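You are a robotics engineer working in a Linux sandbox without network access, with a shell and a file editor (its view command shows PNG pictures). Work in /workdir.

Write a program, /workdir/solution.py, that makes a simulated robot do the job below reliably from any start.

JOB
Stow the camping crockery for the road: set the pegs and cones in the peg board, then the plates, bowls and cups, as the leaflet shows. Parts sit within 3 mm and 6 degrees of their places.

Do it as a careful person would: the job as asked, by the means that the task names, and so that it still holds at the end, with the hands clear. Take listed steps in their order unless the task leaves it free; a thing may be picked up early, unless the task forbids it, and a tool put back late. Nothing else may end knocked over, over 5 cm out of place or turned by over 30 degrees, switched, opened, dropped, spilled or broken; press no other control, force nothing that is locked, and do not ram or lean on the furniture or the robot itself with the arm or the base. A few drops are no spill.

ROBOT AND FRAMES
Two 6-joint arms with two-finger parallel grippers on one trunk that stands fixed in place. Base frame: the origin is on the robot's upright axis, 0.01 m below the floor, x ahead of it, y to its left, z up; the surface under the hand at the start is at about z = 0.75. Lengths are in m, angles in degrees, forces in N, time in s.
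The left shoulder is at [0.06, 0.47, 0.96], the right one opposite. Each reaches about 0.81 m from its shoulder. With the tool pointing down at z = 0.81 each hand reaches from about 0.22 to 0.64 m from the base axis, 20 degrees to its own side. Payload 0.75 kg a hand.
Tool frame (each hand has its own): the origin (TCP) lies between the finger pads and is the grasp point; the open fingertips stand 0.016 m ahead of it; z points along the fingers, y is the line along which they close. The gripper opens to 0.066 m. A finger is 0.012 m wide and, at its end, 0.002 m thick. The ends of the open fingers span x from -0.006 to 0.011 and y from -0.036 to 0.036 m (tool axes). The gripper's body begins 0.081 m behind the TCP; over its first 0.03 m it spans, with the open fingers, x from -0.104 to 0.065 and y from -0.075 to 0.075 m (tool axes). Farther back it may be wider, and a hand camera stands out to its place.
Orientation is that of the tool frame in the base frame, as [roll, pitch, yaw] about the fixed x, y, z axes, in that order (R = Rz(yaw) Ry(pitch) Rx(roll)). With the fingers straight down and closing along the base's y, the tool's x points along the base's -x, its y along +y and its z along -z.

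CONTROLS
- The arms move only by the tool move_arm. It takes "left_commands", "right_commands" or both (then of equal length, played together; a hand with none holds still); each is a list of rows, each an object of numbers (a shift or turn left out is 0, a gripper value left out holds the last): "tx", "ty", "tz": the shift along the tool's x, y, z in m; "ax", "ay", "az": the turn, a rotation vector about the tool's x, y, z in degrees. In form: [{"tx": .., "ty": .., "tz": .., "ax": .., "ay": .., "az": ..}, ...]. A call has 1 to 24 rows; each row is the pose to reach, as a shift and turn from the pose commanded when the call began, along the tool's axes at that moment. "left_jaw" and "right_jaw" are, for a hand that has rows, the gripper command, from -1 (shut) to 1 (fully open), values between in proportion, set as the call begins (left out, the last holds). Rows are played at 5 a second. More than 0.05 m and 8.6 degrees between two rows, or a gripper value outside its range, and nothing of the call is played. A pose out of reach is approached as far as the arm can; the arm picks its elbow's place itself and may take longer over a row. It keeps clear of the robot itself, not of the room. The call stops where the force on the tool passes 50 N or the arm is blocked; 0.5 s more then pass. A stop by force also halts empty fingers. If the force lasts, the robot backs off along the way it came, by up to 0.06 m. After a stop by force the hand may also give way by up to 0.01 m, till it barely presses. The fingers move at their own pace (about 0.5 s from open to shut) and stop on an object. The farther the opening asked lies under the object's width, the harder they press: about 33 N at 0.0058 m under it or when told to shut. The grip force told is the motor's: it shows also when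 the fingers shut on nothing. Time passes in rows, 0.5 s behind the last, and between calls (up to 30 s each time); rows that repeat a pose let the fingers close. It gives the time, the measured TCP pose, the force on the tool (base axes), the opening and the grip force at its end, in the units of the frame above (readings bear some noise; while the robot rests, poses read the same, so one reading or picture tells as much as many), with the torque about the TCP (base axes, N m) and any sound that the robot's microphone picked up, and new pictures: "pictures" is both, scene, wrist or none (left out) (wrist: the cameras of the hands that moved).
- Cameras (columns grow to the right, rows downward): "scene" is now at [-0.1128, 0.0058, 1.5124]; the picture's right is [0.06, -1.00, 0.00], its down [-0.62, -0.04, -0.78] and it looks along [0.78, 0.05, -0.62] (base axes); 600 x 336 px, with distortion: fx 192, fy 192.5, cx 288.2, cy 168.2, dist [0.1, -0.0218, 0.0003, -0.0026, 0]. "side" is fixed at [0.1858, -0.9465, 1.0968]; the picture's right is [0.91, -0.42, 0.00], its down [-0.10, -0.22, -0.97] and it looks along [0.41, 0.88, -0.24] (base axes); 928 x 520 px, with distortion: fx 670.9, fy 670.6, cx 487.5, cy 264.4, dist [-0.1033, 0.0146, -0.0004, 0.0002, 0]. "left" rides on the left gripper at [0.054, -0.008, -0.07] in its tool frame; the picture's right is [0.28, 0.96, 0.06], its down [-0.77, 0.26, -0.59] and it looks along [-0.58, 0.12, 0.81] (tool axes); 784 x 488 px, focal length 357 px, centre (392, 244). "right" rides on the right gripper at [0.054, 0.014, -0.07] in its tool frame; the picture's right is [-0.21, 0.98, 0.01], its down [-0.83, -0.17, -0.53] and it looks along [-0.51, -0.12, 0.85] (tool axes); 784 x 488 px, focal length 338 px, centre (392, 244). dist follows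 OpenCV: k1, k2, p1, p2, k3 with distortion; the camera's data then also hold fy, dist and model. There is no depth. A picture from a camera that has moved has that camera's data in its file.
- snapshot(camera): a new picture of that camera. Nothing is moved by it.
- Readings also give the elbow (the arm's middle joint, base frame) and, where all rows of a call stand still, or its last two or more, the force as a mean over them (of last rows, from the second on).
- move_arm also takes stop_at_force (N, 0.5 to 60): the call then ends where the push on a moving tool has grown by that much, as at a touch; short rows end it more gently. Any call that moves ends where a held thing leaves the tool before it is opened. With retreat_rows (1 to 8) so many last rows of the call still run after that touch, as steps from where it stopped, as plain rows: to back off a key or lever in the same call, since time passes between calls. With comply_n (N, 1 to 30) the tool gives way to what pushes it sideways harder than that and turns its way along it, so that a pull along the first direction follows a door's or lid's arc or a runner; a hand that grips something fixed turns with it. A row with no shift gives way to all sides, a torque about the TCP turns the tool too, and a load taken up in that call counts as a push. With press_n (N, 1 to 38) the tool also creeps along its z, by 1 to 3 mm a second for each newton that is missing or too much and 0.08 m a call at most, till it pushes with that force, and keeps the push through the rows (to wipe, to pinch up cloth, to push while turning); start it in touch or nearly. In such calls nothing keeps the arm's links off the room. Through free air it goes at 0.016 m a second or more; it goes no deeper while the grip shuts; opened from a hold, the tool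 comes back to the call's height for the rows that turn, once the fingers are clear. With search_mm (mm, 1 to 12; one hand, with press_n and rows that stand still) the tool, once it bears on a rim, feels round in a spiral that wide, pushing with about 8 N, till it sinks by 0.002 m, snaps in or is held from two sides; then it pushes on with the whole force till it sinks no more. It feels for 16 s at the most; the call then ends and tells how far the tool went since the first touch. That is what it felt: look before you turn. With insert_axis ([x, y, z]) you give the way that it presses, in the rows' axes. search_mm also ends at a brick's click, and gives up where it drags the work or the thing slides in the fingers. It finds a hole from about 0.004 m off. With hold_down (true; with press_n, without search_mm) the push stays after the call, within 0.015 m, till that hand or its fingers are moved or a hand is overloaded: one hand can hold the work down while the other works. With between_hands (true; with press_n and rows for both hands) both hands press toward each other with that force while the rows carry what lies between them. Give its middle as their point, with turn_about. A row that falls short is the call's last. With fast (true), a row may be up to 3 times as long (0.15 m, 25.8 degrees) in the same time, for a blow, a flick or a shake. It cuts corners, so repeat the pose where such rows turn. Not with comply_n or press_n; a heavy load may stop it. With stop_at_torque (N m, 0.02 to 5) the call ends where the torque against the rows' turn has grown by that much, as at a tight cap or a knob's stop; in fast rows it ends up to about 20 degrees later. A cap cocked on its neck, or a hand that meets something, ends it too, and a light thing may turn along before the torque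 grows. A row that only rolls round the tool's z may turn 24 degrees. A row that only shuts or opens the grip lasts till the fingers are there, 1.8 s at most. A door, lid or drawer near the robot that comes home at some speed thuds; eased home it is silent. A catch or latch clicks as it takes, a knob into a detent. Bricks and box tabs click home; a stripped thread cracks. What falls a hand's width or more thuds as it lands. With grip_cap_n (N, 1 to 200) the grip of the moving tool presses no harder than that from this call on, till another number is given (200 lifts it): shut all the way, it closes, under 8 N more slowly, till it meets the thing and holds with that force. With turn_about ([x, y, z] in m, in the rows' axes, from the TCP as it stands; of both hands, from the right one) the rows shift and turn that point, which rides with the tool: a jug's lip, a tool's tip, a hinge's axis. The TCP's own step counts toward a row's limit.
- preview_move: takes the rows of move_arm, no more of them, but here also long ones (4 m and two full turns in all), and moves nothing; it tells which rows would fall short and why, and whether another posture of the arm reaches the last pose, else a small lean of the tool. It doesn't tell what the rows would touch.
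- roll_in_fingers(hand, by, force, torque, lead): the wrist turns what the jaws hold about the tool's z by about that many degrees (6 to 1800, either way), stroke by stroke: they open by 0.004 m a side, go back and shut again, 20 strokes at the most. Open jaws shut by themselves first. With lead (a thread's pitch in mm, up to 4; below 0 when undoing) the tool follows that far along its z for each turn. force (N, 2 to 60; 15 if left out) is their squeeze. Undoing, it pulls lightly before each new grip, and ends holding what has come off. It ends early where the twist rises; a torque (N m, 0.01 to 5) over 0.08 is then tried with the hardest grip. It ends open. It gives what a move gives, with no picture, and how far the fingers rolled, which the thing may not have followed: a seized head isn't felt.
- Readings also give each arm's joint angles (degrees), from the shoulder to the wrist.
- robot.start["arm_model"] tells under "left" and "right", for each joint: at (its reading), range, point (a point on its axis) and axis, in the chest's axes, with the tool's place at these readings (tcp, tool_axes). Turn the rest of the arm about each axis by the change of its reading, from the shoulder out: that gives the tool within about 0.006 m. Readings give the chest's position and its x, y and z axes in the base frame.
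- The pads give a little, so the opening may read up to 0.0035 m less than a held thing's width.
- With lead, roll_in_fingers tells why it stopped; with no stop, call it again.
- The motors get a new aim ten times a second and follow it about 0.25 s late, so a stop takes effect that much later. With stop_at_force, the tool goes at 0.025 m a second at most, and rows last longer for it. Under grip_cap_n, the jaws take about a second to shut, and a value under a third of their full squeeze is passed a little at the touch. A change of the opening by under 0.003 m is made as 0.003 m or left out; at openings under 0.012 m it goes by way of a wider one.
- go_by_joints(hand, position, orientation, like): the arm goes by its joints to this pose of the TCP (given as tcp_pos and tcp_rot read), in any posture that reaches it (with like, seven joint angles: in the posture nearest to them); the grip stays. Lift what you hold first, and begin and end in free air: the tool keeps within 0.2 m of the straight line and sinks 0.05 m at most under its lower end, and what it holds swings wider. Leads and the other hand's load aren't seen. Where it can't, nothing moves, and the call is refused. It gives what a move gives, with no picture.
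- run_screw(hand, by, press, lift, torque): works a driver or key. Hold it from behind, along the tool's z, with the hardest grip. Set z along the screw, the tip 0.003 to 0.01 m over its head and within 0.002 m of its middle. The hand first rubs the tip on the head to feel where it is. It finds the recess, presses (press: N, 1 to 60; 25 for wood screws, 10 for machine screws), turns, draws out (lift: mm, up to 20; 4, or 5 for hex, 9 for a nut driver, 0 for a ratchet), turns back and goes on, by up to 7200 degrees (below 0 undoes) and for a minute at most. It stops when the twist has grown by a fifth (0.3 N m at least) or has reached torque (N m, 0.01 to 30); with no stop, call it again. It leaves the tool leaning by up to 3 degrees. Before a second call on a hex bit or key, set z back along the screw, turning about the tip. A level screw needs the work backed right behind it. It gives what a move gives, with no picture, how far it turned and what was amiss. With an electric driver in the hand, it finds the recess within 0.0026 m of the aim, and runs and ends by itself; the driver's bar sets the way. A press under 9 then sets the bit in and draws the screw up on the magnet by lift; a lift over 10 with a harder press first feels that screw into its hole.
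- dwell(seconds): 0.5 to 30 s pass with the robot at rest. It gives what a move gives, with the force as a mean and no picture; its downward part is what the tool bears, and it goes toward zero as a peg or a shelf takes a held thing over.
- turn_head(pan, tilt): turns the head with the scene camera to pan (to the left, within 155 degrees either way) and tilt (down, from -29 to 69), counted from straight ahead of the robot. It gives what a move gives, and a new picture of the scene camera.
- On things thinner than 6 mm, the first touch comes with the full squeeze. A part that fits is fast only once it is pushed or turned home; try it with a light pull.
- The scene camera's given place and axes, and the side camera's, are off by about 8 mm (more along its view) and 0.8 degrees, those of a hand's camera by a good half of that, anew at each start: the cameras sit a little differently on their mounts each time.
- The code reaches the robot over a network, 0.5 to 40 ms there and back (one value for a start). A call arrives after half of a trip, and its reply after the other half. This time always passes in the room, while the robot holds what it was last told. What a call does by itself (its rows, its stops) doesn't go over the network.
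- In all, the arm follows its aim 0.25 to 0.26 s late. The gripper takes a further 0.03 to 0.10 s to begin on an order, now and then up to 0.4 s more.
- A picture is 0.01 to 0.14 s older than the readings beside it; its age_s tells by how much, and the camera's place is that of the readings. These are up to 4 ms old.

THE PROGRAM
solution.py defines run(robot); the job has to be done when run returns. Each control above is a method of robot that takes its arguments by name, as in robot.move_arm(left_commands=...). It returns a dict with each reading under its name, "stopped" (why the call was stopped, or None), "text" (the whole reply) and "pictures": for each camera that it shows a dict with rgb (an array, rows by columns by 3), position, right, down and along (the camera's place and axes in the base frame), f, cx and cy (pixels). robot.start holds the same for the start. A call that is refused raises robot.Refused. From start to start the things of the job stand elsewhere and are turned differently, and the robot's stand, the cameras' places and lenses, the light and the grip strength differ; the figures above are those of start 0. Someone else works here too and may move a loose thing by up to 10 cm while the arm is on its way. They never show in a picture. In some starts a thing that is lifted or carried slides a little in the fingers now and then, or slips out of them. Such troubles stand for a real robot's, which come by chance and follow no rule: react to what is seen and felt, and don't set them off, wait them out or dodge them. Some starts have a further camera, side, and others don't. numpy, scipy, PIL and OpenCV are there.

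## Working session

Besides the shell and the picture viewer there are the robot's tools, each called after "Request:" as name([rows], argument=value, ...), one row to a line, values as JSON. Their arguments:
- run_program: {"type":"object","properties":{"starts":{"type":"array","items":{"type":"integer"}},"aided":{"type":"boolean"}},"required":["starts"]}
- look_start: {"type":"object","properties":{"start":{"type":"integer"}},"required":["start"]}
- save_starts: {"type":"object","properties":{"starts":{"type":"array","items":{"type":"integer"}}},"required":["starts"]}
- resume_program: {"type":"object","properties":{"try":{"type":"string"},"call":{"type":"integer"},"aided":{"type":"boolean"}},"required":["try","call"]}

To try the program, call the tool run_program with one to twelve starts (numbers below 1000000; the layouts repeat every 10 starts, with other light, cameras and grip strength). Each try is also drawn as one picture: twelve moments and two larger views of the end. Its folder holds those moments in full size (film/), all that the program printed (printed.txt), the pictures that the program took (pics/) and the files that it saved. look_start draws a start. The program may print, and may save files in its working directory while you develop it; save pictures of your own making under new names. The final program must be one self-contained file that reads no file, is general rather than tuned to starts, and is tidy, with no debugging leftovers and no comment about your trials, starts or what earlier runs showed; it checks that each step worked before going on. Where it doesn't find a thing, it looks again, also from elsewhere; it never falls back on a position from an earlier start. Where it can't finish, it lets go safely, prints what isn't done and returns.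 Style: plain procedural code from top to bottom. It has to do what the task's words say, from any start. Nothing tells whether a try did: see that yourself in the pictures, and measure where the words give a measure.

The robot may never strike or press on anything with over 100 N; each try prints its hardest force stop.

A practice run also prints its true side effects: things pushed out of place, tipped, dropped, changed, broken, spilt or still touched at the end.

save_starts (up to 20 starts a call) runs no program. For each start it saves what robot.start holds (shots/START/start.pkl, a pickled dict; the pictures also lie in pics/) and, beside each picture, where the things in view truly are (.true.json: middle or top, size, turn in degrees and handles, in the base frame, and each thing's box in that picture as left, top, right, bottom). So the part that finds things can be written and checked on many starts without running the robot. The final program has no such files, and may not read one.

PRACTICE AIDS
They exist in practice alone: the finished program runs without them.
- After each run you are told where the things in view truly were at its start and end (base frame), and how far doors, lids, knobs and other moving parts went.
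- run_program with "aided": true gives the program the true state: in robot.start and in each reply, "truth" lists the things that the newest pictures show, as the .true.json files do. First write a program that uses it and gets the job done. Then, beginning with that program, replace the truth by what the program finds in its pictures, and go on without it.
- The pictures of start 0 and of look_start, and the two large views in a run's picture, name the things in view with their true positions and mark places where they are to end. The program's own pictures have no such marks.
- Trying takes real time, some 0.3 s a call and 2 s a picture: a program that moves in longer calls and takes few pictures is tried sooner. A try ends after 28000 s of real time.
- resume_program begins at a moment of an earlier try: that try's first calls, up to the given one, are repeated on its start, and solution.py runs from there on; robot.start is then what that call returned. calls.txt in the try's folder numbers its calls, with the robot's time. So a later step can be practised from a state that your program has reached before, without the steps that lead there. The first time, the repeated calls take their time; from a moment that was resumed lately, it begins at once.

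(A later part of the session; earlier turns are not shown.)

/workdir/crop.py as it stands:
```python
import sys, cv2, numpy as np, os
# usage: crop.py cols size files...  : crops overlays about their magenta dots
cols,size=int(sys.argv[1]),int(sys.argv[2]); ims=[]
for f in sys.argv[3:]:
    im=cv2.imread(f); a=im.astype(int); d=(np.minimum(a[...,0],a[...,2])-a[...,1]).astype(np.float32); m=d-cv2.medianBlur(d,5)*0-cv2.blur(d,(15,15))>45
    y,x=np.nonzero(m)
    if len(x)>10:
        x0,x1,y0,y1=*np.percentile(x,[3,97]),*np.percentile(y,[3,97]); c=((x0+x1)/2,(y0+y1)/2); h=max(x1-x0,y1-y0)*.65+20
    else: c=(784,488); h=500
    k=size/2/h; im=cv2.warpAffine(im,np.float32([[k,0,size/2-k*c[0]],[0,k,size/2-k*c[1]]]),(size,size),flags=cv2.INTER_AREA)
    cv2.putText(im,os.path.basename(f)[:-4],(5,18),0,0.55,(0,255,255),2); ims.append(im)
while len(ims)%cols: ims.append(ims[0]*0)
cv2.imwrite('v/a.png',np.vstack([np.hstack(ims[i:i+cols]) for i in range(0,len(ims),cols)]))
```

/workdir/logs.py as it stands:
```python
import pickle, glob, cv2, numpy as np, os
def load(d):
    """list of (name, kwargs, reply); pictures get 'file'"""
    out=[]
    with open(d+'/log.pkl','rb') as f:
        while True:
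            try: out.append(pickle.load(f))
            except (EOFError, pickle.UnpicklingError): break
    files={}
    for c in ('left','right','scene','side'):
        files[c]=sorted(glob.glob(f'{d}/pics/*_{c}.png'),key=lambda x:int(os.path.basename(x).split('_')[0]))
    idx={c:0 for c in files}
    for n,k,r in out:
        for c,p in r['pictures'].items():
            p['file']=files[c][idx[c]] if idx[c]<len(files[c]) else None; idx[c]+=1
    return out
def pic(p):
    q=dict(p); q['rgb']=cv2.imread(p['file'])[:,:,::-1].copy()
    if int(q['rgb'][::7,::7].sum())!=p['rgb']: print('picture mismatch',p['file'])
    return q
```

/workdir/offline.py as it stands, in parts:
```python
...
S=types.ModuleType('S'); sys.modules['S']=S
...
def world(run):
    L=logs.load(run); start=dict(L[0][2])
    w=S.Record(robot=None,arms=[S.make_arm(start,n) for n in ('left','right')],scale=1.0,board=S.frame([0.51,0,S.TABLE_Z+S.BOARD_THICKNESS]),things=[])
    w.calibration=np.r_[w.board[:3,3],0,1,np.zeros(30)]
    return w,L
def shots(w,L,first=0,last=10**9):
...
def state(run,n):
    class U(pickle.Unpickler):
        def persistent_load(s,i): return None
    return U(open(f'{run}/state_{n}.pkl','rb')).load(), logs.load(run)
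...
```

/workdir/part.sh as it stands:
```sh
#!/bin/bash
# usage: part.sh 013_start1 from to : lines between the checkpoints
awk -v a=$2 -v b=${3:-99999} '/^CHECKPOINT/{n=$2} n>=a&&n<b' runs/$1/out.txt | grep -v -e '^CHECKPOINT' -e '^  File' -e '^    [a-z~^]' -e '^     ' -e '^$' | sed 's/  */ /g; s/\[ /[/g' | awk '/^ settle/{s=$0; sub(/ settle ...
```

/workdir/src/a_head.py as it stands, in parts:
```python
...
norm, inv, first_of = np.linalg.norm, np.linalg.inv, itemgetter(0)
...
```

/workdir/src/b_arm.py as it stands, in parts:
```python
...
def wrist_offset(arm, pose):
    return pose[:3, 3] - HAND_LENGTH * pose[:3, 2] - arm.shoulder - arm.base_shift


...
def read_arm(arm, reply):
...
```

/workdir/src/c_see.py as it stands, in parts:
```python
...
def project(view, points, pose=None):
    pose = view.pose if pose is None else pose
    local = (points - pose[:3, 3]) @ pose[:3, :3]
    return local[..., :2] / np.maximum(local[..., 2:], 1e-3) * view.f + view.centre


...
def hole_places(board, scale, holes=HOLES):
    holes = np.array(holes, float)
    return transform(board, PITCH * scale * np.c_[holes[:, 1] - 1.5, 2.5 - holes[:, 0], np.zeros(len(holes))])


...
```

```bash
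cd /workdir && python3 - <<'E'
import logs,glob
seen=0
for d in sorted(glob.glob('runs/013_*')):
    L=logs.load(d)
    for i,(n,k,r) in enumerate(L):
        t=r.get('text','')
        if 'out of reach' in t:
            print(d,i,t.split('\n')[0][:420] if seen<3 else t.split('\n')[0][:60]); seen+=1
L=logs.load('runs/013_start19')
print(L[40][2]['text'])
import collections,re
c=collections.Counter()
for d in sorted(glob.glob('runs/01[0-3]_*')):
    for n,k,r in logs.load(d)[1:]:
        t=r.get('text','').split('time')[0]
        c[re.sub(r'[-\d.]+','N',t)[:130]]+=1
for k,v in c.most_common(14): print(v,repr(k))
E
head -12 runs/013_start3/out.txt
```

```text
runs/013_start11 301 time_s: 429.8
runs/013_start11 314 time_s: 457.6
runs/013_start11 316 time_s: 459.6
runs/013_start11 325 time_s: 468.7
runs/013_start11 331 time_s: 474.8
runs/013_start11 332 time_s: 475.8
runs/013_start11 334 time_s: 477.8
runs/013_start11 341 time_s: 485.5
runs/013_start11 343 time_s: 487.8
runs/013_start11 350 time_s: 497.0
runs/013_start11 352 time_s: 499.3
runs/013_start11 359 time_s: 508.7
runs/013_start11 361 time_s: 511.2
runs/013_start11 368 time_s: 520.8
runs/013_start11 370 time_s: 523.1
runs/013_start11 377 time_s: 532.1
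runs/013_start11 379 time_s: 534.6
runs/013_start7 273 time_s: 418.1
runs/013_start7 275 time_s: 422.6
runs/013_start7 277 time_s: 427.1
runs/013_start7 278 time_s: 428.4
runs/013_start7 285 time_s: 449.4
runs/013_start7 286 time_s: 450.2
runs/013_start7 287 time_s: 451.1
runs/013_start7 288 time_s: 451.9
runs/013_start7 289 time_s: 452.7
runs/013_start7 290 time_s: 453.5
runs/013_start7 291 time_s: 454.3
runs/013_start7 292 time_s: 455.2
runs/013_start7 293 time_s: 456.0
runs/013_start7 294 time_s: 456.8
runs/013_start7 295 time_s: 457.6
runs/013_start7 296 time_s: 458.4
runs/013_start7 297 time_s: 459.3
runs/013_start7 298 time_s: 460.1
runs/013_start7 299 time_s: 460.9
runs/013_start7 300 time_s: 461.7
runs/013_start7 301 time_s: 462.5
runs/013_start7 302 time_s: 463.4
runs/013_start7 303 time_s: 464.2
runs/013_start7 304 time_s: 465.0
runs/013_start7 305 time_s: 465.8
runs/013_start7 306 time_s: 466.6
runs/013_start7 307 time_s: 467.5
runs/013_start7 308 time_s: 468.3
runs/013_start7 309 time_s: 469.1
runs/013_start7 310 time_s: 469.9
runs/013_start7 311 time_s: 470.8
runs/013_start7 312 time_s: 471.6
runs/013_start7 313 time_s: 472.4
runs/013_start7 314 time_s: 473.2
runs/013_start7 315 time_s: 474.1
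runs/013_start7 316 time_s: 474.9
runs/013_start7 317 time_s: 475.7
runs/013_start7 319 time_s: 479.8
runs/013_start7 324 time_s: 490.6
runs/013_start7 350 time_s: 528.4
runs/013_start7 372 time_s: 553.8
runs/013_start7 388 time_s: 568.7
runs/013_start7 394 time_s: 583.1
runs/013_start7 396 time_s: 584.1
runs/013_start7 441 time_s: 663.0
runs/013_start7 449 time_s: 676.2
runs/013_start7 456 time_s: 688.3
runs/013_start7 458 time_s: 691.2
runs/013_start7 488 time_s: 755.4
time_s: 90.7
left_tcp_pos: [0.3191, 0.4676, 1.0248]
left_tcp_rot: [-178.7, -0.5, -176.2]
left_wrist_force: [7.8, -0.8, 3.2]
left_moment: [0.05, 0.27, 0.0]
left_finger_gap: 0.066
left_gripper_force: 0.0
left_joint angles: [-0.6, -18.1, 0.0, 115.6, 1.4, 83.0, 3.0]
left_elbow: [0.0229, 0.47, 1.264]
right_tcp_pos: [0.4287, 0.1371, 0.8125]
right_tcp_rot: [-176.8, 48.4, -116.9]
right_wrist_force: [-8.0, -13.8, 3.7]
right_moment: [0.23, -0.2, 0.03]
right_finger_gap: 0.0279
right_gripper_force: 0.1
right_joint angles: [58.7, 58.4, 0.0, 55.6, 0.5, 17.5, -3.5]
right_elbow: [0.209, -0.2251, 1.067]
right joints allow a turn about the tool's z of: [180.0, -170.0]
chest position: [0.0, -0.0001, 0.96]
chest axes: [[1.0, 0.0, 0.0], [0.0, 1.0, 0.0], [0.0, 0.0, 1.0]]
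head pan, tilt: [9.5, 50.0]
3204 ''
1308 'taken'
sight left 17 16 misfit 0.09 off [-33.6  -28.73 -62.31   0.2   -0.05   0.23]
no match left 16
no match left 11
no match left 16
no match left 18
no match left 4
no match left 5
no match left 0
Traceback (most recent call last):
  File "solution.py", line 1354, in run
    try: _run(LOG)
         ~~~~^^^^^
```

```bash
cd /workdir && python3 - <<'E'
import logs,glob,numpy as np
for d,ii in (('runs/013_start11',(301,314)),('runs/013_start7',(273,275,277,319,350,441,449))):
    L=logs.load(d)
    for i in ii:
        n,k,r=L[i]
        h='left' if 'left_commands' in k else 'right'
        print(d[5:],i,len(k[h+'_commands']),[l for l in r['text'].split('\n') if 'reach' in l], L[i-1][2].get(h+'_joint angles'), r[h+'_joint angles'])
print(list(r.keys()))
E
```

```text
013_start11 301 9 ["left hand out of reach, approached as far as the arm can: row 4 (row 4: the arm can't take that pose from this posture; short by 0.025 m and 0.0 degrees)"] [55.3, 27.9, 0.0, 101.2, -0.8, 2.3, 3.5] [55.2, 23.4, 0.0, 108.3, -1.6, 0.2, 4.0]
013_start11 314 4 ['right hand out of reach, approached as far as the arm can: row 2 (row 2: the arm would meet the other arm; short by 0.004 m and 0.0 degrees)'] [54.1, 50.5, 0.0, 63.2, -1.3, 38.2, -1.7] [54.2, 50.5, 0.0, 63.3, -1.8, 38.0, -0.9]
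013_start7 273 9 ["left hand out of reach, approached as far as the arm can: row 3 (row 3: the arm can't take that pose from this posture; short by 0.009 m and 1.0 degrees)"] [55.7, 27.8, 0.0, 103.7, -40.1, 2.1, 32.7] [55.2, 24.7, 0.0, 108.4, -49.5, 0.3, 41.0]
013_start7 275 11 ["left hand out of reach, approached as far as the arm can: row 1 (row 1: the arm can't take that pose from this posture; short by 0.019 m and 0.0 degrees)"] [54.5, 21.4, 0.0, 112.4, 64.1, 0.9, -74.0] [54.5, 21.9, 0.0, 110.4, 66.5, 0.8, -76.3]
013_start7 277 11 ["left hand out of reach, approached as far as the arm can: row 1 (row 1: the arm can't take that pose from this posture; short by 0.039 m and 0.0 degrees)"] [55.2, 24.0, 0.0, 108.1, -26.3, -0.3, 17.1] [55.2, 24.0, 0.0, 107.9, -28.5, -0.4, 19.2]
013_start7 319 11 ["left hand out of reach, approached as far as the arm can: row 3 (row 3: the arm would meet the robot's body; short by 0.037 m and 4.0 degrees)"] [69.4, 33.0, 0.0, 101.5, -98.3, 21.3, 94.8] [80.8, 33.9, 0.0, 104.6, -91.3, 36.7, 94.8]
013_start7 350 14 ["left hand out of reach, approached as far as the arm can: row 1 (row 1: the arm would meet the robot's body; short by 0.04 m and 7.0 degrees)"] [80.8, 34.4, 0.0, 104.6, -90.8, 37.1, 94.4] [80.8, 34.4, 0.0, 104.6, -90.8, 37.1, 94.4]
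013_start7 441 15 ['left hand out of reach, approached as far as the arm can: row 14 (row 14: joint 2 at its end (1 is at the shoulder); short by 0.003 m and 0.0 degrees)'] [24.3, 70.3, 0.0, 24.2, 40.0, 101.6, 35.9] [24.0, 70.7, 0.0, 28.8, 40.6, 98.3, 30.7]
013_start7 449 7 ['left hand out of reach, approached as far as the arm can: row 4 (row 4: joint 2 at its end (1 is at the shoulder); short by 0.003 m and 1.0 degrees)'] [25.1, 69.9, 0.0, 26.6, 38.1, 98.8, 32.7] [24.9, 70.1, 0.0, 29.5, 38.3, 96.9, 29.8]
['stopped', 'text', 'time_s', 'left_tcp_pos', 'left_tcp_rot', 'left_wrist_force', 'left_moment', 'left_finger_gap', 'left_gripper_force', 'left_joint angles', 'left_elbow', 'left hand out of reach, approached as far as the arm can', 'right_tcp_pos', 'right_tcp_rot', 'right_wrist_force', 'right_moment', 'right_finger_gap', 'right_gripper_force', 'right_joint angles', 'right_elbow', "left joints allow a turn about the tool's z of", 'chest position', 'chest axes', 'head pan, tilt', 'stops so far', 'pictures']
```

```bash
cd /workdir && ./part.sh 013_start7 405 | cut -c1-330; python3 - <<'E'
from offline import *
w,L=world('runs/013_start7')
print(np.degrees(w.arms[0].limits).tolist())
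for i in list(range(436,444))+[448,449,456,458,488]:
    n,k,r=L[i]
    if n=='move_arm':
        for a in w.arms: S.read_arm(a,r)
        print(i,[x for x in k][:1],r['left_joint angles'],r['left_tcp_pos'],'%.3f'%np.linalg.norm(S.wrist_offset(w.arms[0],w.arms[0].reading)),[v[:90] for x,v in r.items() if 'reach' in x])
E
```

```text
[[-175.0, 175.0], [-104.0, 70.0], [2.0, 178.0], [-175.0, 175.0], [-105.00000000000001, 126.0], [-175.0, 175.0]]
437 ['left_commands'] [24.2, 70.0, 0.0, 27.6, 40.6, 99.5, 32.5] [0.5068, 0.1289, 0.8226] 0.600 []
438 ['left_commands'] [24.3, 70.2, 0.0, 23.5, 40.1, 101.3, 35.7] [0.5123, 0.1277, 0.8386] 0.602 []
439 ['left_commands'] [24.0, 70.7, 0.0, 27.3, 40.5, 99.4, 32.4] [0.5073, 0.1307, 0.8177] 0.600 []
440 ['left_commands'] [24.3, 70.3, 0.0, 24.2, 40.0, 101.6, 35.9] [0.5094, 0.1292, 0.8353] 0.602 []
441 ['left_commands'] [24.0, 70.7, 0.0, 28.8, 40.6, 98.3, 30.7] [0.5062, 0.1308, 0.8097] 0.599 ['row 14 (row 14: joint 2 at its end (1 is at the shoulder); short by 0.003 m and 0.0 degree']
442 ['left_commands'] [24.1, 70.6, 0.0, 27.9, 40.3, 98.7, 31.2] [0.5077, 0.1299, 0.8151] 0.600 []
443 ['left_commands'] [24.0, 70.1, 0.0, 29.8, 40.5, 97.7, 30.1] [0.5064, 0.1304, 0.8109] 0.598 []
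448 ['left_commands'] [25.1, 69.9, 0.0, 26.6, 38.1, 98.8, 32.7] [0.509, 0.1255, 0.8227] 0.601 []
449 ['left_commands'] [24.9, 70.1, 0.0, 29.5, 38.3, 96.9, 29.8] [0.5057, 0.1277, 0.8065] 0.598 ['row 4 (row 4: joint 2 at its end (1 is at the shoulder); short by 0.003 m and 1.0 degrees)']
456 ['left_commands'] [26.7, 68.9, 0.0, 28.6, 32.5, 93.1, 27.9] [0.5175, 0.1201, 0.8079] 0.599 ['row 3 (row 3: joint 2 at its end (1 is at the shoulder); short by 0.005 m and 1.0 degrees)']
458 ['left_commands'] [26.7, 70.1, 0.0, 24.9, 33.1, 94.3, 30.6] [0.5222, 0.1157, 0.8154] 0.601 ['row 4 (row 4: joint 2 at its end (1 is at the shoulder); short by 0.005 m and 1.0 degrees)']
488 ['left_commands'] [27.8, 69.7, 0.0, 30.5, 26.0, 95.4, 30.5] [0.5035, 0.1377, 0.7827] 0.597 ['row 16 (row 16: joint 2 at its end (1 is at the shoulder); short by 0.003 m and 0.0 degree']
```

```bash
cd /workdir && grep -n CHECKPOINT runs/013_start7/out.txt | tail -4; ./part.sh 013_start7 395 | cut -c1-420
```

```text
247:CHECKPOINT 364 grey
265:CHECKPOINT 386 teal
269:CHECKPOINT 391 teal
272:CHECKPOINT 400 teal

 again 407 [38.3 64. -0.1] 0.61 0.96 False
CARRY 407 teal (1, 2) left direct cost 0.9 from [774.1 322. 738.3] tilt 31 cpu 0.3
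 before grip 410 [-0.4 -0.4 -0.6 0.2 0.1 -0. ] 0.96 0.27s[1.1 0.3 1.4]
 shut 412 [2.3] 32.7 [1.9 -0.2 1.6 0.3 -0.2 -0. ]
 held 418 [-1.8 0.9 -0.6 -1.1 0.2 -1.5] 0.92 0.59 0+0 [0. -0. 0. 0. -0. 0.] 0+0 [0. -0. 0. -0. 0. -0.] [2.3]
 at [3.9 3.3 85.7] lean 2.0 [-inf]s[4.2 2.9 30.7]s[5.2 -3. 11.4]s[2.9 -2.4 7.6]s[1.3 -2.1 7.3] d[35.6] [1.3 -5.3] [46.] d[35.6] [0.1 -4.2] [44.4] d[35.6] [0.2 -4. ] [43.6]
 held 427 [0.8 -2.3 -4.7 1.3 -23.1 0.6] 0.42 0.25 0+0 [-0. 0. 0. -0. 0. 0.] 0+0 [-0. 0. 0. 0. -0. -0.] [3.9]
 at [19.7 -1.3 55.1] lean 20.9 [-inf]s[15.1 -1.4 -0.7]s[1.9 -4.1 10.4]s[2.5 -2.6 10.6]s[-0.6 -2.2 7.2] d[35.6] [1.5 -3.3] [44.5] d[35.6] [-0.4 -2.7] [42.5] d[35.6] [-2.2 -6.8] [48.3]
 held 436 [0.3 1.5 2.3 5.5 -16.8 5.8] 0.87 0.64 0+0 [0. 0. 0. -0. -0. -0.] 0+0 [-0. 0. 0. 0. -0. -0.] [4.3]
 at [6.8 -5.6 56.8] lean 19.6 [-inf]s[2.5 -4.6 1.1]s[-28.4 13.4 -4.8]s[-22. 12.8 10.2]s[-27.7 15.2 -10. ] d[35.6] [-29.3 15. ] [37.8] d[35.6] [-27.8 14.2] [42.9] d[35.6] [-29.2 14.6] [39.3]
 held 445 [-1.6 1.5 -0.5 2.2 0.9 0.3] 0.99 0.65 0+0 [-0. 0. 0. 0. -0. -0.] 0+0 [0. -0. 0. -0. 0. -0.] [4.3]
 at [-27.4 15.6 40.2] lean 2.9 [-inf]s[-27.3 16.3 4.6]s[-26.8 15.2 15.4]s[-27.9 14.5 -1.6]s[-24.9 11.7 14. ] d[18.3] [-27.3 13.2] [23.8] d[18.3] [-27.2 13.7] [25.1] d[18.3] [-27.4 13.8] [25.3]
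 held 454 [0.7 -1.4 -3. 2.7 5.4 0.4] 0.41 0.17 0+0 [-0. 0. 0. -0. 0. 0.] 0+0 [0. -0. 0. -0. 0. -0.] [7.8]
 at [-27.9 12.1 31. ] lean 6.0 [-inf]s[-27.4 13.4 12.6]s[-24.4 11. 18. ]s[-19.1 4.9 21.7]s[-16.2 1.6 25.2] d[8.1] [-11.2 1.6] [42.5] d[8.1] [-10.5 0.1] [42.6] d[8.1] [-10.9 0.3] [43.4]
 held 463 [0.9 2.4 1.6 -1.2 5.2 -0.1] 0.87 0.63 0+0 [0. 0. 0. 0. 0. -0.] 0+0 [-0. 0. 0. 0. -0. 0.] [4.7]
 at [-15.3 -0. 39.9] lean 3.6 [-inf]s[-15.4 0.8 4.2]s[-9.6 3. 22.6]s[-1.7 3.7 34.9]s[3.3 -0.4 41.9] d[18.3] [-17.5 5.8] [35.] d[18.3] [-14.6 4.6] [37.9] d[18.3] [-16.8 5. ] [36.3]
 held 472 [0.9 -0.1 -2.3 2.8 -4. 0. ] 0.94 0.64 0+0 [-0. 0. 0. -0. -0. 0.] 0+0 [0. 0. 0. 0. 0. -0.] [6.2]
 at [-12.7 5.9 41.7] lean 5.9 [-inf]s[-13.8 6.7 6. ]s[-25.2 12.3 12.5]s[-23.9 12.1 11.4]s[-26. 12.2 7.9] d[18.3] [-25.4 14.4] [26.3] d[18.3] [-24.9 15.4] [27.1] d[18.3] [-24. 15.1] [28.5]
 held 481 [4.7 0.1 -1.9 4.2 1. 3.9] 0.82 0.64 0+0 [0. 0. 0. -0. 0. -0.] 0+0 [0. 0. 0. 0. 0. -0.] [9.]
 at [-28.4 13.8 38.4] lean 7.1 [-inf]s[-28.9 15.4 2.7]s[-40. 18.9 18.6]s[-43.3 21.1 6.7]s[-42.9 22.5 1.6] d[18.3] [-41.5 23.5] [26.2] d[18.3] [-43.3 24.8] [20.1] d[8.1] [-41.1 24.6] [16.1] d[8.1] [-42.1 25.6] [16.9] d[8.1] [-42.2 26.1] [16.7]
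TROUBLE 490 it does not go into its place
Traceback (most recent call last):
<run_path>.Trouble: it does not go into its place
During handling of the above exception, another exception occurred:
Traceback (most recent call last):
SystemError: still held
```

```bash
cd /workdir && cat > held.py <<'E'
import glob,re,sys,numpy as np
for d in sorted(sum((glob.glob('runs/%s_start*'%a) for a in sys.argv[1:]),[])):
    first=False; o=[]; zero=0; n=0
    for l in open(d+'/out.txt'):
        if l.startswith('CARRY'): first=True; col=l.split()[2]
        if l.startswith('  held'):
            v=np.array(re.search(r'\[([^\]]*)\]',l).group(1).split(),float)
            if first:
                n+=1; zero+=l.count('0+0')==2
                if np.linalg.norm(v[:3])>3.5 or np.linalg.norm(v[3:])>5: o.append('%s@%s:%.0fmm/%.0f'%(col,l.split()[1],np.linalg.norm(v[:3]),np.linalg.norm(v[3:])))
            first=False
    print(d[5:],n,'blind',zero,*o)
E
python3 held.py 009 011 012 013
```

```text
009_start1 0 blind 0
009_start2 0 blind 0
009_start7 0 blind 0
009_start9 0 blind 0
011_start1 6 blind 0
011_start2 13 blind 0
011_start7 1 blind 0
011_start9 4 blind 0
012_start2 7 blind 0
013_start1 16 blind 0
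013_start11 10 blind 1 white@181:3mm/6 white@216:1mm/5 grey@311:6mm/3
013_start12 15 blind 0
013_start17 19 blind 0
013_start19 26 blind 0
013_start3 0 blind 0
013_start7 13 blind 1 white@167:8mm/8 grey@326:4mm/0
013_start9 12 blind 0 white@232:4mm/1 white@279:4mm/0
```

```bash
cd /workdir && grep -B5 -A1 'held 167' runs/013_start7/out.txt | cut -c1-130; grep -B5 -A1 'held 181' runs/013_start11/out.txt | cut -c1-130; grep -B4 -A1 'held 232' runs/013_start9/out.txt | cut -c1-170; python3 crop.py 4 300 runs/013_start7/m0167_?.jpg runs/013_start11/m0181_?.jpg
```

```text
CHECKPOINT 154 white
CARRY 154 white (3, 2) left direct cost 1.2 from [543.4 241.4 757. ] tilt 42 cpu 0.4
  before grip 157 [-0.6  0.6 -0.4  0.  -0.  -0. ] 0.99 0.57
   settle [ 0.6 -0.6  1.3]
  shut 159 [10.9] 33.0 [ 0.9 -0.8  1.2 -0.1 -0.   0.1]
  held 167 [-5.6  0.1  5.7  2.8  6.4 -3.4] 0.55 0.15 10+0 [-3.  -0.   1.4  0.  -0.1 -0.1] 14+0 [-2.4 -0.6 -1.9  0.  -0.1 -0.1] [10
  at [-84.1  82.   48. ] lean 7.8 [-inf]
  before grip 169 [ 1.4 -2.2  0.4  0.   0.  -0. ] 0.88 0.46
   settle [1.4 2.3 1.1]
   settle [1.6 1.6 1.5]
   settle [ 1.2 -0.1  0.8]
  shut 173 [11.3] 28.6 [ 1.1 -0.1  0.8  0.  -0.2  0.2]
  held 181 [-2.2 -1.1  2.4  1.7 -5.9 -1.7] 0.52 0.00 14+0 [-4.4  0.7  3.5 -0.   0.5 -0.2] 13+0 [-4.6 -0.1 -1.8  0.   0.2 -0.5] [11
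  at [-78.7  82.9  48.1] lean 6.0 [-inf]
CARRY 220 white (5, 2) right direct cost 0.0 from [455.6 -41.2 760.2] tilt 12 cpu 0.3
  before grip 224 [ 1.8  0.   0.8  0.1 -0.1  0. ] 0.96 0.40
   settle [-0.2  0.5 -1.1]
  shut 226 [10.3] 33.1 [ 0.6  1.5 -1.2  0.2 -0.1 -0.1]
  held 232 [ 3.8  0.2  0.2  0.3 -0.8 -0.1] 0.98 0.31 11+0 [-2.8  0.  -0.6  0.  -0.2 -0.1] 6+3 [-1.  -2.2 -1.8  0.1  0.1  0.1] [10.3]
  at [-2.  -0.1 27.9] lean 0.8 [-inf]
```

View /workdir/v/a.png

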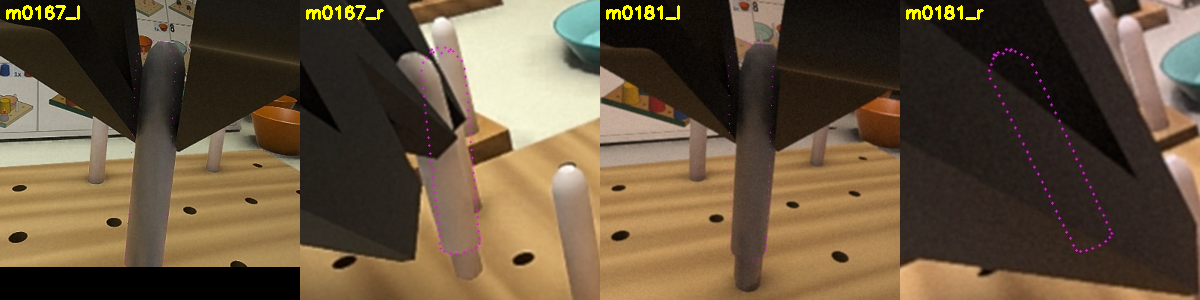

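```bash
cd /workdir && grep -h -e 'REST [wg]' runs/013_start{1,9,12,17,19}/out.txt | awk '{printf "%s ", $NF}'; echo; n=$(grep 'CHECKPOINT.*orange' runs/013_start19/out.txt | head -1 | cut -d' ' -f2); m=$(grep 'CHECKPOINT.*yellow' runs/013_start19/out.txt | head -1 | cut -d' ' -f2); ./part.sh 013_start19 $n $m | cut -c1-260
```

```text
0.1 0.2 0.1 0.1 0.1 0.2 0.2 0.2 0.2 0.1 0.3 0.0 0.1 0.1 0.3 0.1 0.4 0.1 0.1 0.2 0.1 0.0 0.0 0.1 0.1 0.2 0.2 0.1 0.1 0.1 0.1 0.1 0.1 0.4 0.2 0.1 0.2 0.1 0.0 0.1 0.1 0.1 0.1 0.1 0.1 0.2 0.1 0.1 0.1 0.1 0.1 0.2 0.2 0.1 0.1 0.2 0.1 0.2 0.0 0.2 0.1 0.1 0.0 0.1 

CARRY 514 orange (4, 2) right direct cost 0.3 from [656.1 -334. 742.2] tilt 20 cpu 0.1
 before grip 518 [-0. 0.9 0.3 -0. -0. -0. ] 1.00 0.61s[1.4 0.9 0.8]s[1. 0.5 0. ]
 shut 521 [2.2] 33.0 [1.1 0.3 0. 0.2 -0.1 -0.1]
 held 526 [-0.2 -2.1 -1. 0.4 -0.4 0.1] 0.86 0.58 5+8 [-2. -0.6 -0.3 -0.1 -0.1 -0. ] 0+3 [-1.5 0.7 0.2 -0.1 -0.2 0. ] [2.4]
 at [-2.7 -0.7 87.7] lean 1.0 [-inf]s[-2.5 -0.4 55.2]s[-1. -1.1 0.3]s[-1.4 -1.7 -0.7]s[-0.7 -0.6 -0.4] d[17.2] [0.7 0.1] [16.6] d[7.7] [0.1 0.4] [7.5] d[2.9] [0.1 0.5] [2.5] d[0.] [0.3 0.8] [1.5]
 held 536 [-0.2 1.6 0.4 -0.4 1. 0.2] 0.73 0.38 3+6 [-2.1 -0.5 -0.5 -0. -0.1 0. ] 0+0 [0. 0. -0. 0. 0. 0.] [2.4]
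 at [1.4 2.6 1.9] lean 1.1 [-inf]s[1.5 2.1 -0.9]s[0.5 -1.4 -0.4]s[-0.2 -0.3 -0.3] d[0.] [0.9 0.5] [1.5]
 held 541 [0.3 0.1 -0.1 0. -0.5 -0.2] 0.71 0.39 3+6 [-2.1 -0.4 -0.5 -0. -0.1 0. ] 0+0 [0. 0. 0. 0. 0. 0.] [2.4]
 at [1.1 0.6 1.6] lean 0.5 [-inf]s[0.9 0.7 -1.2]s[-0.6 -0. -0.6] d[0.] [0.8 1. ] [1.8]
 held 545 [-0.2 -0.1 0.3 -0.2 0.3 0.1] 0.75 0.39 3+7 [-2. -0.5 -0.4 -0. -0.2 0. ] 0+0 [0. -0. -0. -0. 0. -0.] [2.4]
 at [1. 1.1 1.6] lean 0.4 [-inf]s[0.9 1. -1.3]s[-0.1 0.1 -0.6] d[0.] [0.4 -0.1] [1.5]
 held 549 [0.1 0.1 -0.3 0.1 -0.1 -0.1] 0.70 0.40 3+7 [-2.1 -0.4 -0.5 -0. -0.2 0. ] 0+0 [0. 0. 0. 0. 0. 0.] [2.4]
 at [0.4 -0.1 1.6] lean 0.2 [-inf]
 put 555 0.98 0.61 3+8 [-1.9 -0.7 -0.2 -0.1 -0.1 -0. ] 2+8 [-0.5 -1.8 -1.8 -0.1 -0.1 0. ]
 REST orange [-0.7 -2.3 0.8] lean 0.1
CARRY 555 orange (4, 2) right direct cost 0.3 from [544.6 -162.3 760.3] tilt 20 cpu 0.0
 before grip 558 [1.4 2. 0.3 0. 0.1 -0. ] 0.99 0.64s[1.3 2. 0.7]s[-1. 0. 1.6]
 shut 561 [2.4] 32.8 [-0.7 -0.3 1.8 -0.1 0.1 0.1]
 held 563 [0.3 -0.1 -0.4 -0. 0.1 0.1] 0.76 0.40 3+7 [-2.2 -0.4 -0.4 -0. -0.1 0. ] 0+0 [0. 0. -0. 0. -0. 0.] [2.4]
 at [0.4 -0.6 1.5] lean 0.2 [-inf]s[0.4 -0.6 -1.4]s[0. -0.7 -0.6] d[0.] [0.9 -0.2] [1.6]
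 held 567 [0.1 0. 0.1 0.2 0. -0. ] 0.79 0.42 3+6 [-2.2 -0.4 -0.5 -0. -0.1 0. ] 0+0 [0. 0. -0. 0. -0. 0.] [2.4]
 at [0.9 -0.1 1.4] lean 0.2 [-inf]s[0.8 -0.1 -1.4]s[-0. -0.1 0.8] d[0.] [0.9 1. ] [1.4]
 held 571 [-0.2 -0.1 -0. 0.1 0.2 0.1] 0.75 0.40 3+7 [-2.1 -0.3 -0.5 -0. -0.2 0. ] 0+0 [0. -0. -0. -0. -0. 0.] [2.4]
 at [0.9 1. 1.4] lean 0.3 [-inf]s[0.9 0.9 -1.5]s[0.7 -0.3 -0.1] d[0.] [2.3 0.2] [1.4]
 held 575 [0.2 0.1 -0.2 0. -0.3 -0.1] 0.71 0.42 3+6 [-2.2 -0.3 -0.6 -0. -0.1 0. ] 0+0 [0. 0. -0. -0. -0. 0.] [2.4]
 at [2.4 0.3 1.6] lean 0.5 [-inf]s[2.2 0.3 -1.3]s[-1.3 1. 0.3]s[0.6 -0.3 -0.4] d[0.] [2.2 -0.3] [1.7]
 held 580 [-0. 0. 0.2 0. 0. 0. ] 0.80 0.42 3+6 [-2.2 -0.3 -0.6 -0. -0.1 0. ] 0+0 [0. 0. 0. 0. -0. 0.] [2.4]
 at [2.4 -0.2 1.4] lean 0.4 [-inf]s[2.3 -0.3 -1.4]s[-0.5 -0.3 -1.7]s[-0.5 -0.2 -1.7] d[0.] [0.8 0.8] [1.2]
 held 585 [-0.1 -0.1 -0. -0.1 0.1 0. ] 0.73 0.41 3+7 [-2.2 -0.4 -0.5 -0. -0.2 0. ] 0+0 [0. 0. -0. 0. -0. 0.] [2.4]
 at [0.8 0.9 1.2] lean 0.2 [-inf]
 put 591 0.98 0.59 3+8 [-2.1 -0.6 -0.3 -0.1 -0.1 -0. ] 3+8 [-0.6 -1.7 -1.8 -0.1 -0.1 0. ]
 REST orange [-0.5 -1.4 0.8] lean 0.1
CARRY 591 orange (4, 2) right direct cost 1.1 from [775.2 -423.9 742.3] tilt 28 cpu 0.1
 before grip 595 [-0.1 1.1 0.1 -0.1 0. 0. ] 0.99 0.52s[-0.4 -0.2 1.8]
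 shut 597 [2.4] 32.8 [-0.8 -0.4 -0.3 0. 0.3 -0. ]
 held 601 [-0.1 -1.9 -1.3 0.7 -0.3 -0. ] 0.92 0.67 3+7 [-1.7 -0.7 -0.1 -0.1 -0.2 -0. ] 0+3 [-1.3 0.5 0.5 -0.1 -0.2 0. ] [2.4]
 at [-1.4 -1.1 88.4] lean 0.6 [0.4]s[-1.4 -0.9 55.9]s[-1.2 -1.4 -0.3]s[-0.5 -0.7 -0.5] d[17.2] [0.3 0.8] [18.9] d[7.7] [0.8 0.2] [9.4] d[2.9] [0.2 -0.5] [3.2] d[0.4] [0.4 -0.5] [1.]
 held 609 [0.1 0.4 -0.4 0.1 0.6 0. ] 0.79 0.60 3+5 [-1.8 -0.6 -0.3 -0.1 -0.2 0. ] 0+1 [-1.1 1.1 -0.4 -0.1 -0.1 -0.1] [2.4]
 at [0.2 0. 1.4] lean 0.4 [0.9]
 put 615 0.99 0.74 3+7 [-2.1 -0.6 -0.3 -0.1 -0.1 -0. ] 2+8 [-0.4 -1.7 -2.1 -0.2 -0.2 0. ]
 REST orange [-1.2 -3.6 -0.2] lean 0.2
CARRY 615 orange (4, 2) right direct cost 0.3 from [544.1 -163.5 769.1] tilt 21 cpu 0.0
 before grip 618 [1. 2.1 0.6 -0.1 0.4 -0. ] 1.00 0.55s[0.6 -0.4 1.2]
 shut 620 [5.5] 32.7 [1.4 0.5 1.2 0.2 -0.2 0.3]
 held 622 [0.1 -0.7 -1. 0.7 0.5 0.3] 0.79 0.57 3+7 [-2.3 -0.2 -0.3 0. -0.1 0. ] 0+0 [0. 0. 0. 0. 0. -0.] [5.5]
 at [-0.3 -0.5 0.9] lean 0.7 [-inf]
 put 628 1.00 0.74 3+7 [-2.2 -0.6 -0.2 -0.1 -0.1 -0. ] 3+9 [-0.4 -2.3 -2.3 -0.1 -0.2 -0.1]
 REST orange [-0.6 -2.6 -0.3] lean 0.1
CARRY 628 orange (4, 2) right direct cost 0.3 from [544.7 -162.5 769.1] tilt 21 cpu 0.0
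 before grip 631 [0.8 2.1 0.7 -0.1 0.3 -0. ] 1.00 0.53s[-0.2 1.9 0.7]s[-0.6 1.7 1.1]s[0.4 -0.7 0.6]
 shut 635 [5.5] 33.6 [0.3 -0.7 0.9 -0.1 -0. 0.4]
 held 637 [-0.5 -2.1 -0.6 0.5 0.1 0.1] 0.86 0.63 3+7 [-2.3 -0.3 -0.3 0. -0.1 0. ] 0+1 [-1.3 0.8 0.1 -0.1 -0.1 0. ] [5.5]
 at [-1.7 -2.3 0.1] lean 0.7 [-inf]s[-1.4 -2.2 -2.8]s[-1.4 -0.1 -1.9]s[-0.9 0.2 -1.3]s[-0.9 -0.9 -0.8] d[0.] [1.2 -0.2] [0.7]
 held 644 [0.5 1.6 -0.3 0.4 0.1 -0.2] 0.85 0.55 3+5 [-1.7 -0.7 -0.1 -0.1 -0.2 0. ] 0+0 [0. -0. 0. -0. 0. -0.] [5.5]
 at [1.7 1.1 1.2] lean 0.1 [-inf]s[1.7 1.1 -1.7]s[0.6 0.4 -1.4]s[0.6 0.3 -1.4] d[0.] [1.7 0.8] [1.2]
 held 649 [0. -0. -0.1 -0.2 -0. -0. ] 0.85 0.53 3+6 [-2.2 -0.5 -0.5 -0. -0.1 0. ] 0+0 [0. -0. 0. -0. 0. 0.] [5.5]
 at [1.9 1. 1.4] lean 0.7 [-inf]s[1.7 0.8 -1.5]s[0. -1. -1.1]s[0.5 -0.8 -0. ]s[-0. -1.2 -0.6] d[0.] [0.8 0.3] [1.5]
 held 656 [-0.1 -0. 0.4 0.1 0.1 0.1] 0.80 0.55 3+7 [-2.3 -0.4 -0.2 -0. -0.1 0. ] 0+0 [0. 0. -0. 0. -0. 0.] [5.5]
 at [1. 0.3 1.1] lean 0.0 [-inf]
 put 662 1.00 0.72 3+7 [-2.1 -0.7 -0.2 -0.1 -0.1 -0. ] 3+9 [-0.5 -1.7 -2.1 -0.1 -0.1 -0. ]
 REST orange [0.3 -1.4 -0.4] lean 0.2
```

```bash
cd /workdir && python3 - <<'E'
from offline import *
w,L=state('runs/013_start7',400)
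ims=[]
for v in shots(w,L,417,418):
    im=v.rgb.astype(np.uint8)[:,:,::-1].copy()
    for p in S.project(v,S.hole_places(w.board,w.scale)): cv2.circle(im,tuple(map(int,np.clip(p,-999,9999))),3,(255,0,255),1)
    ims.append(im[::-1,::-1])
cv2.imwrite('v/a.png',np.hstack(ims))
E
cat runs/013_start7/printed.txt | tail -5; ls runs/013_start7 | grep -v -e '^m0' -e '^state'
```

```text
real time 948 cpu 51
calls.txt
film
film.png
log.pkl
moves.pkl
out.txt
pics
printed.txt
solution.py
```

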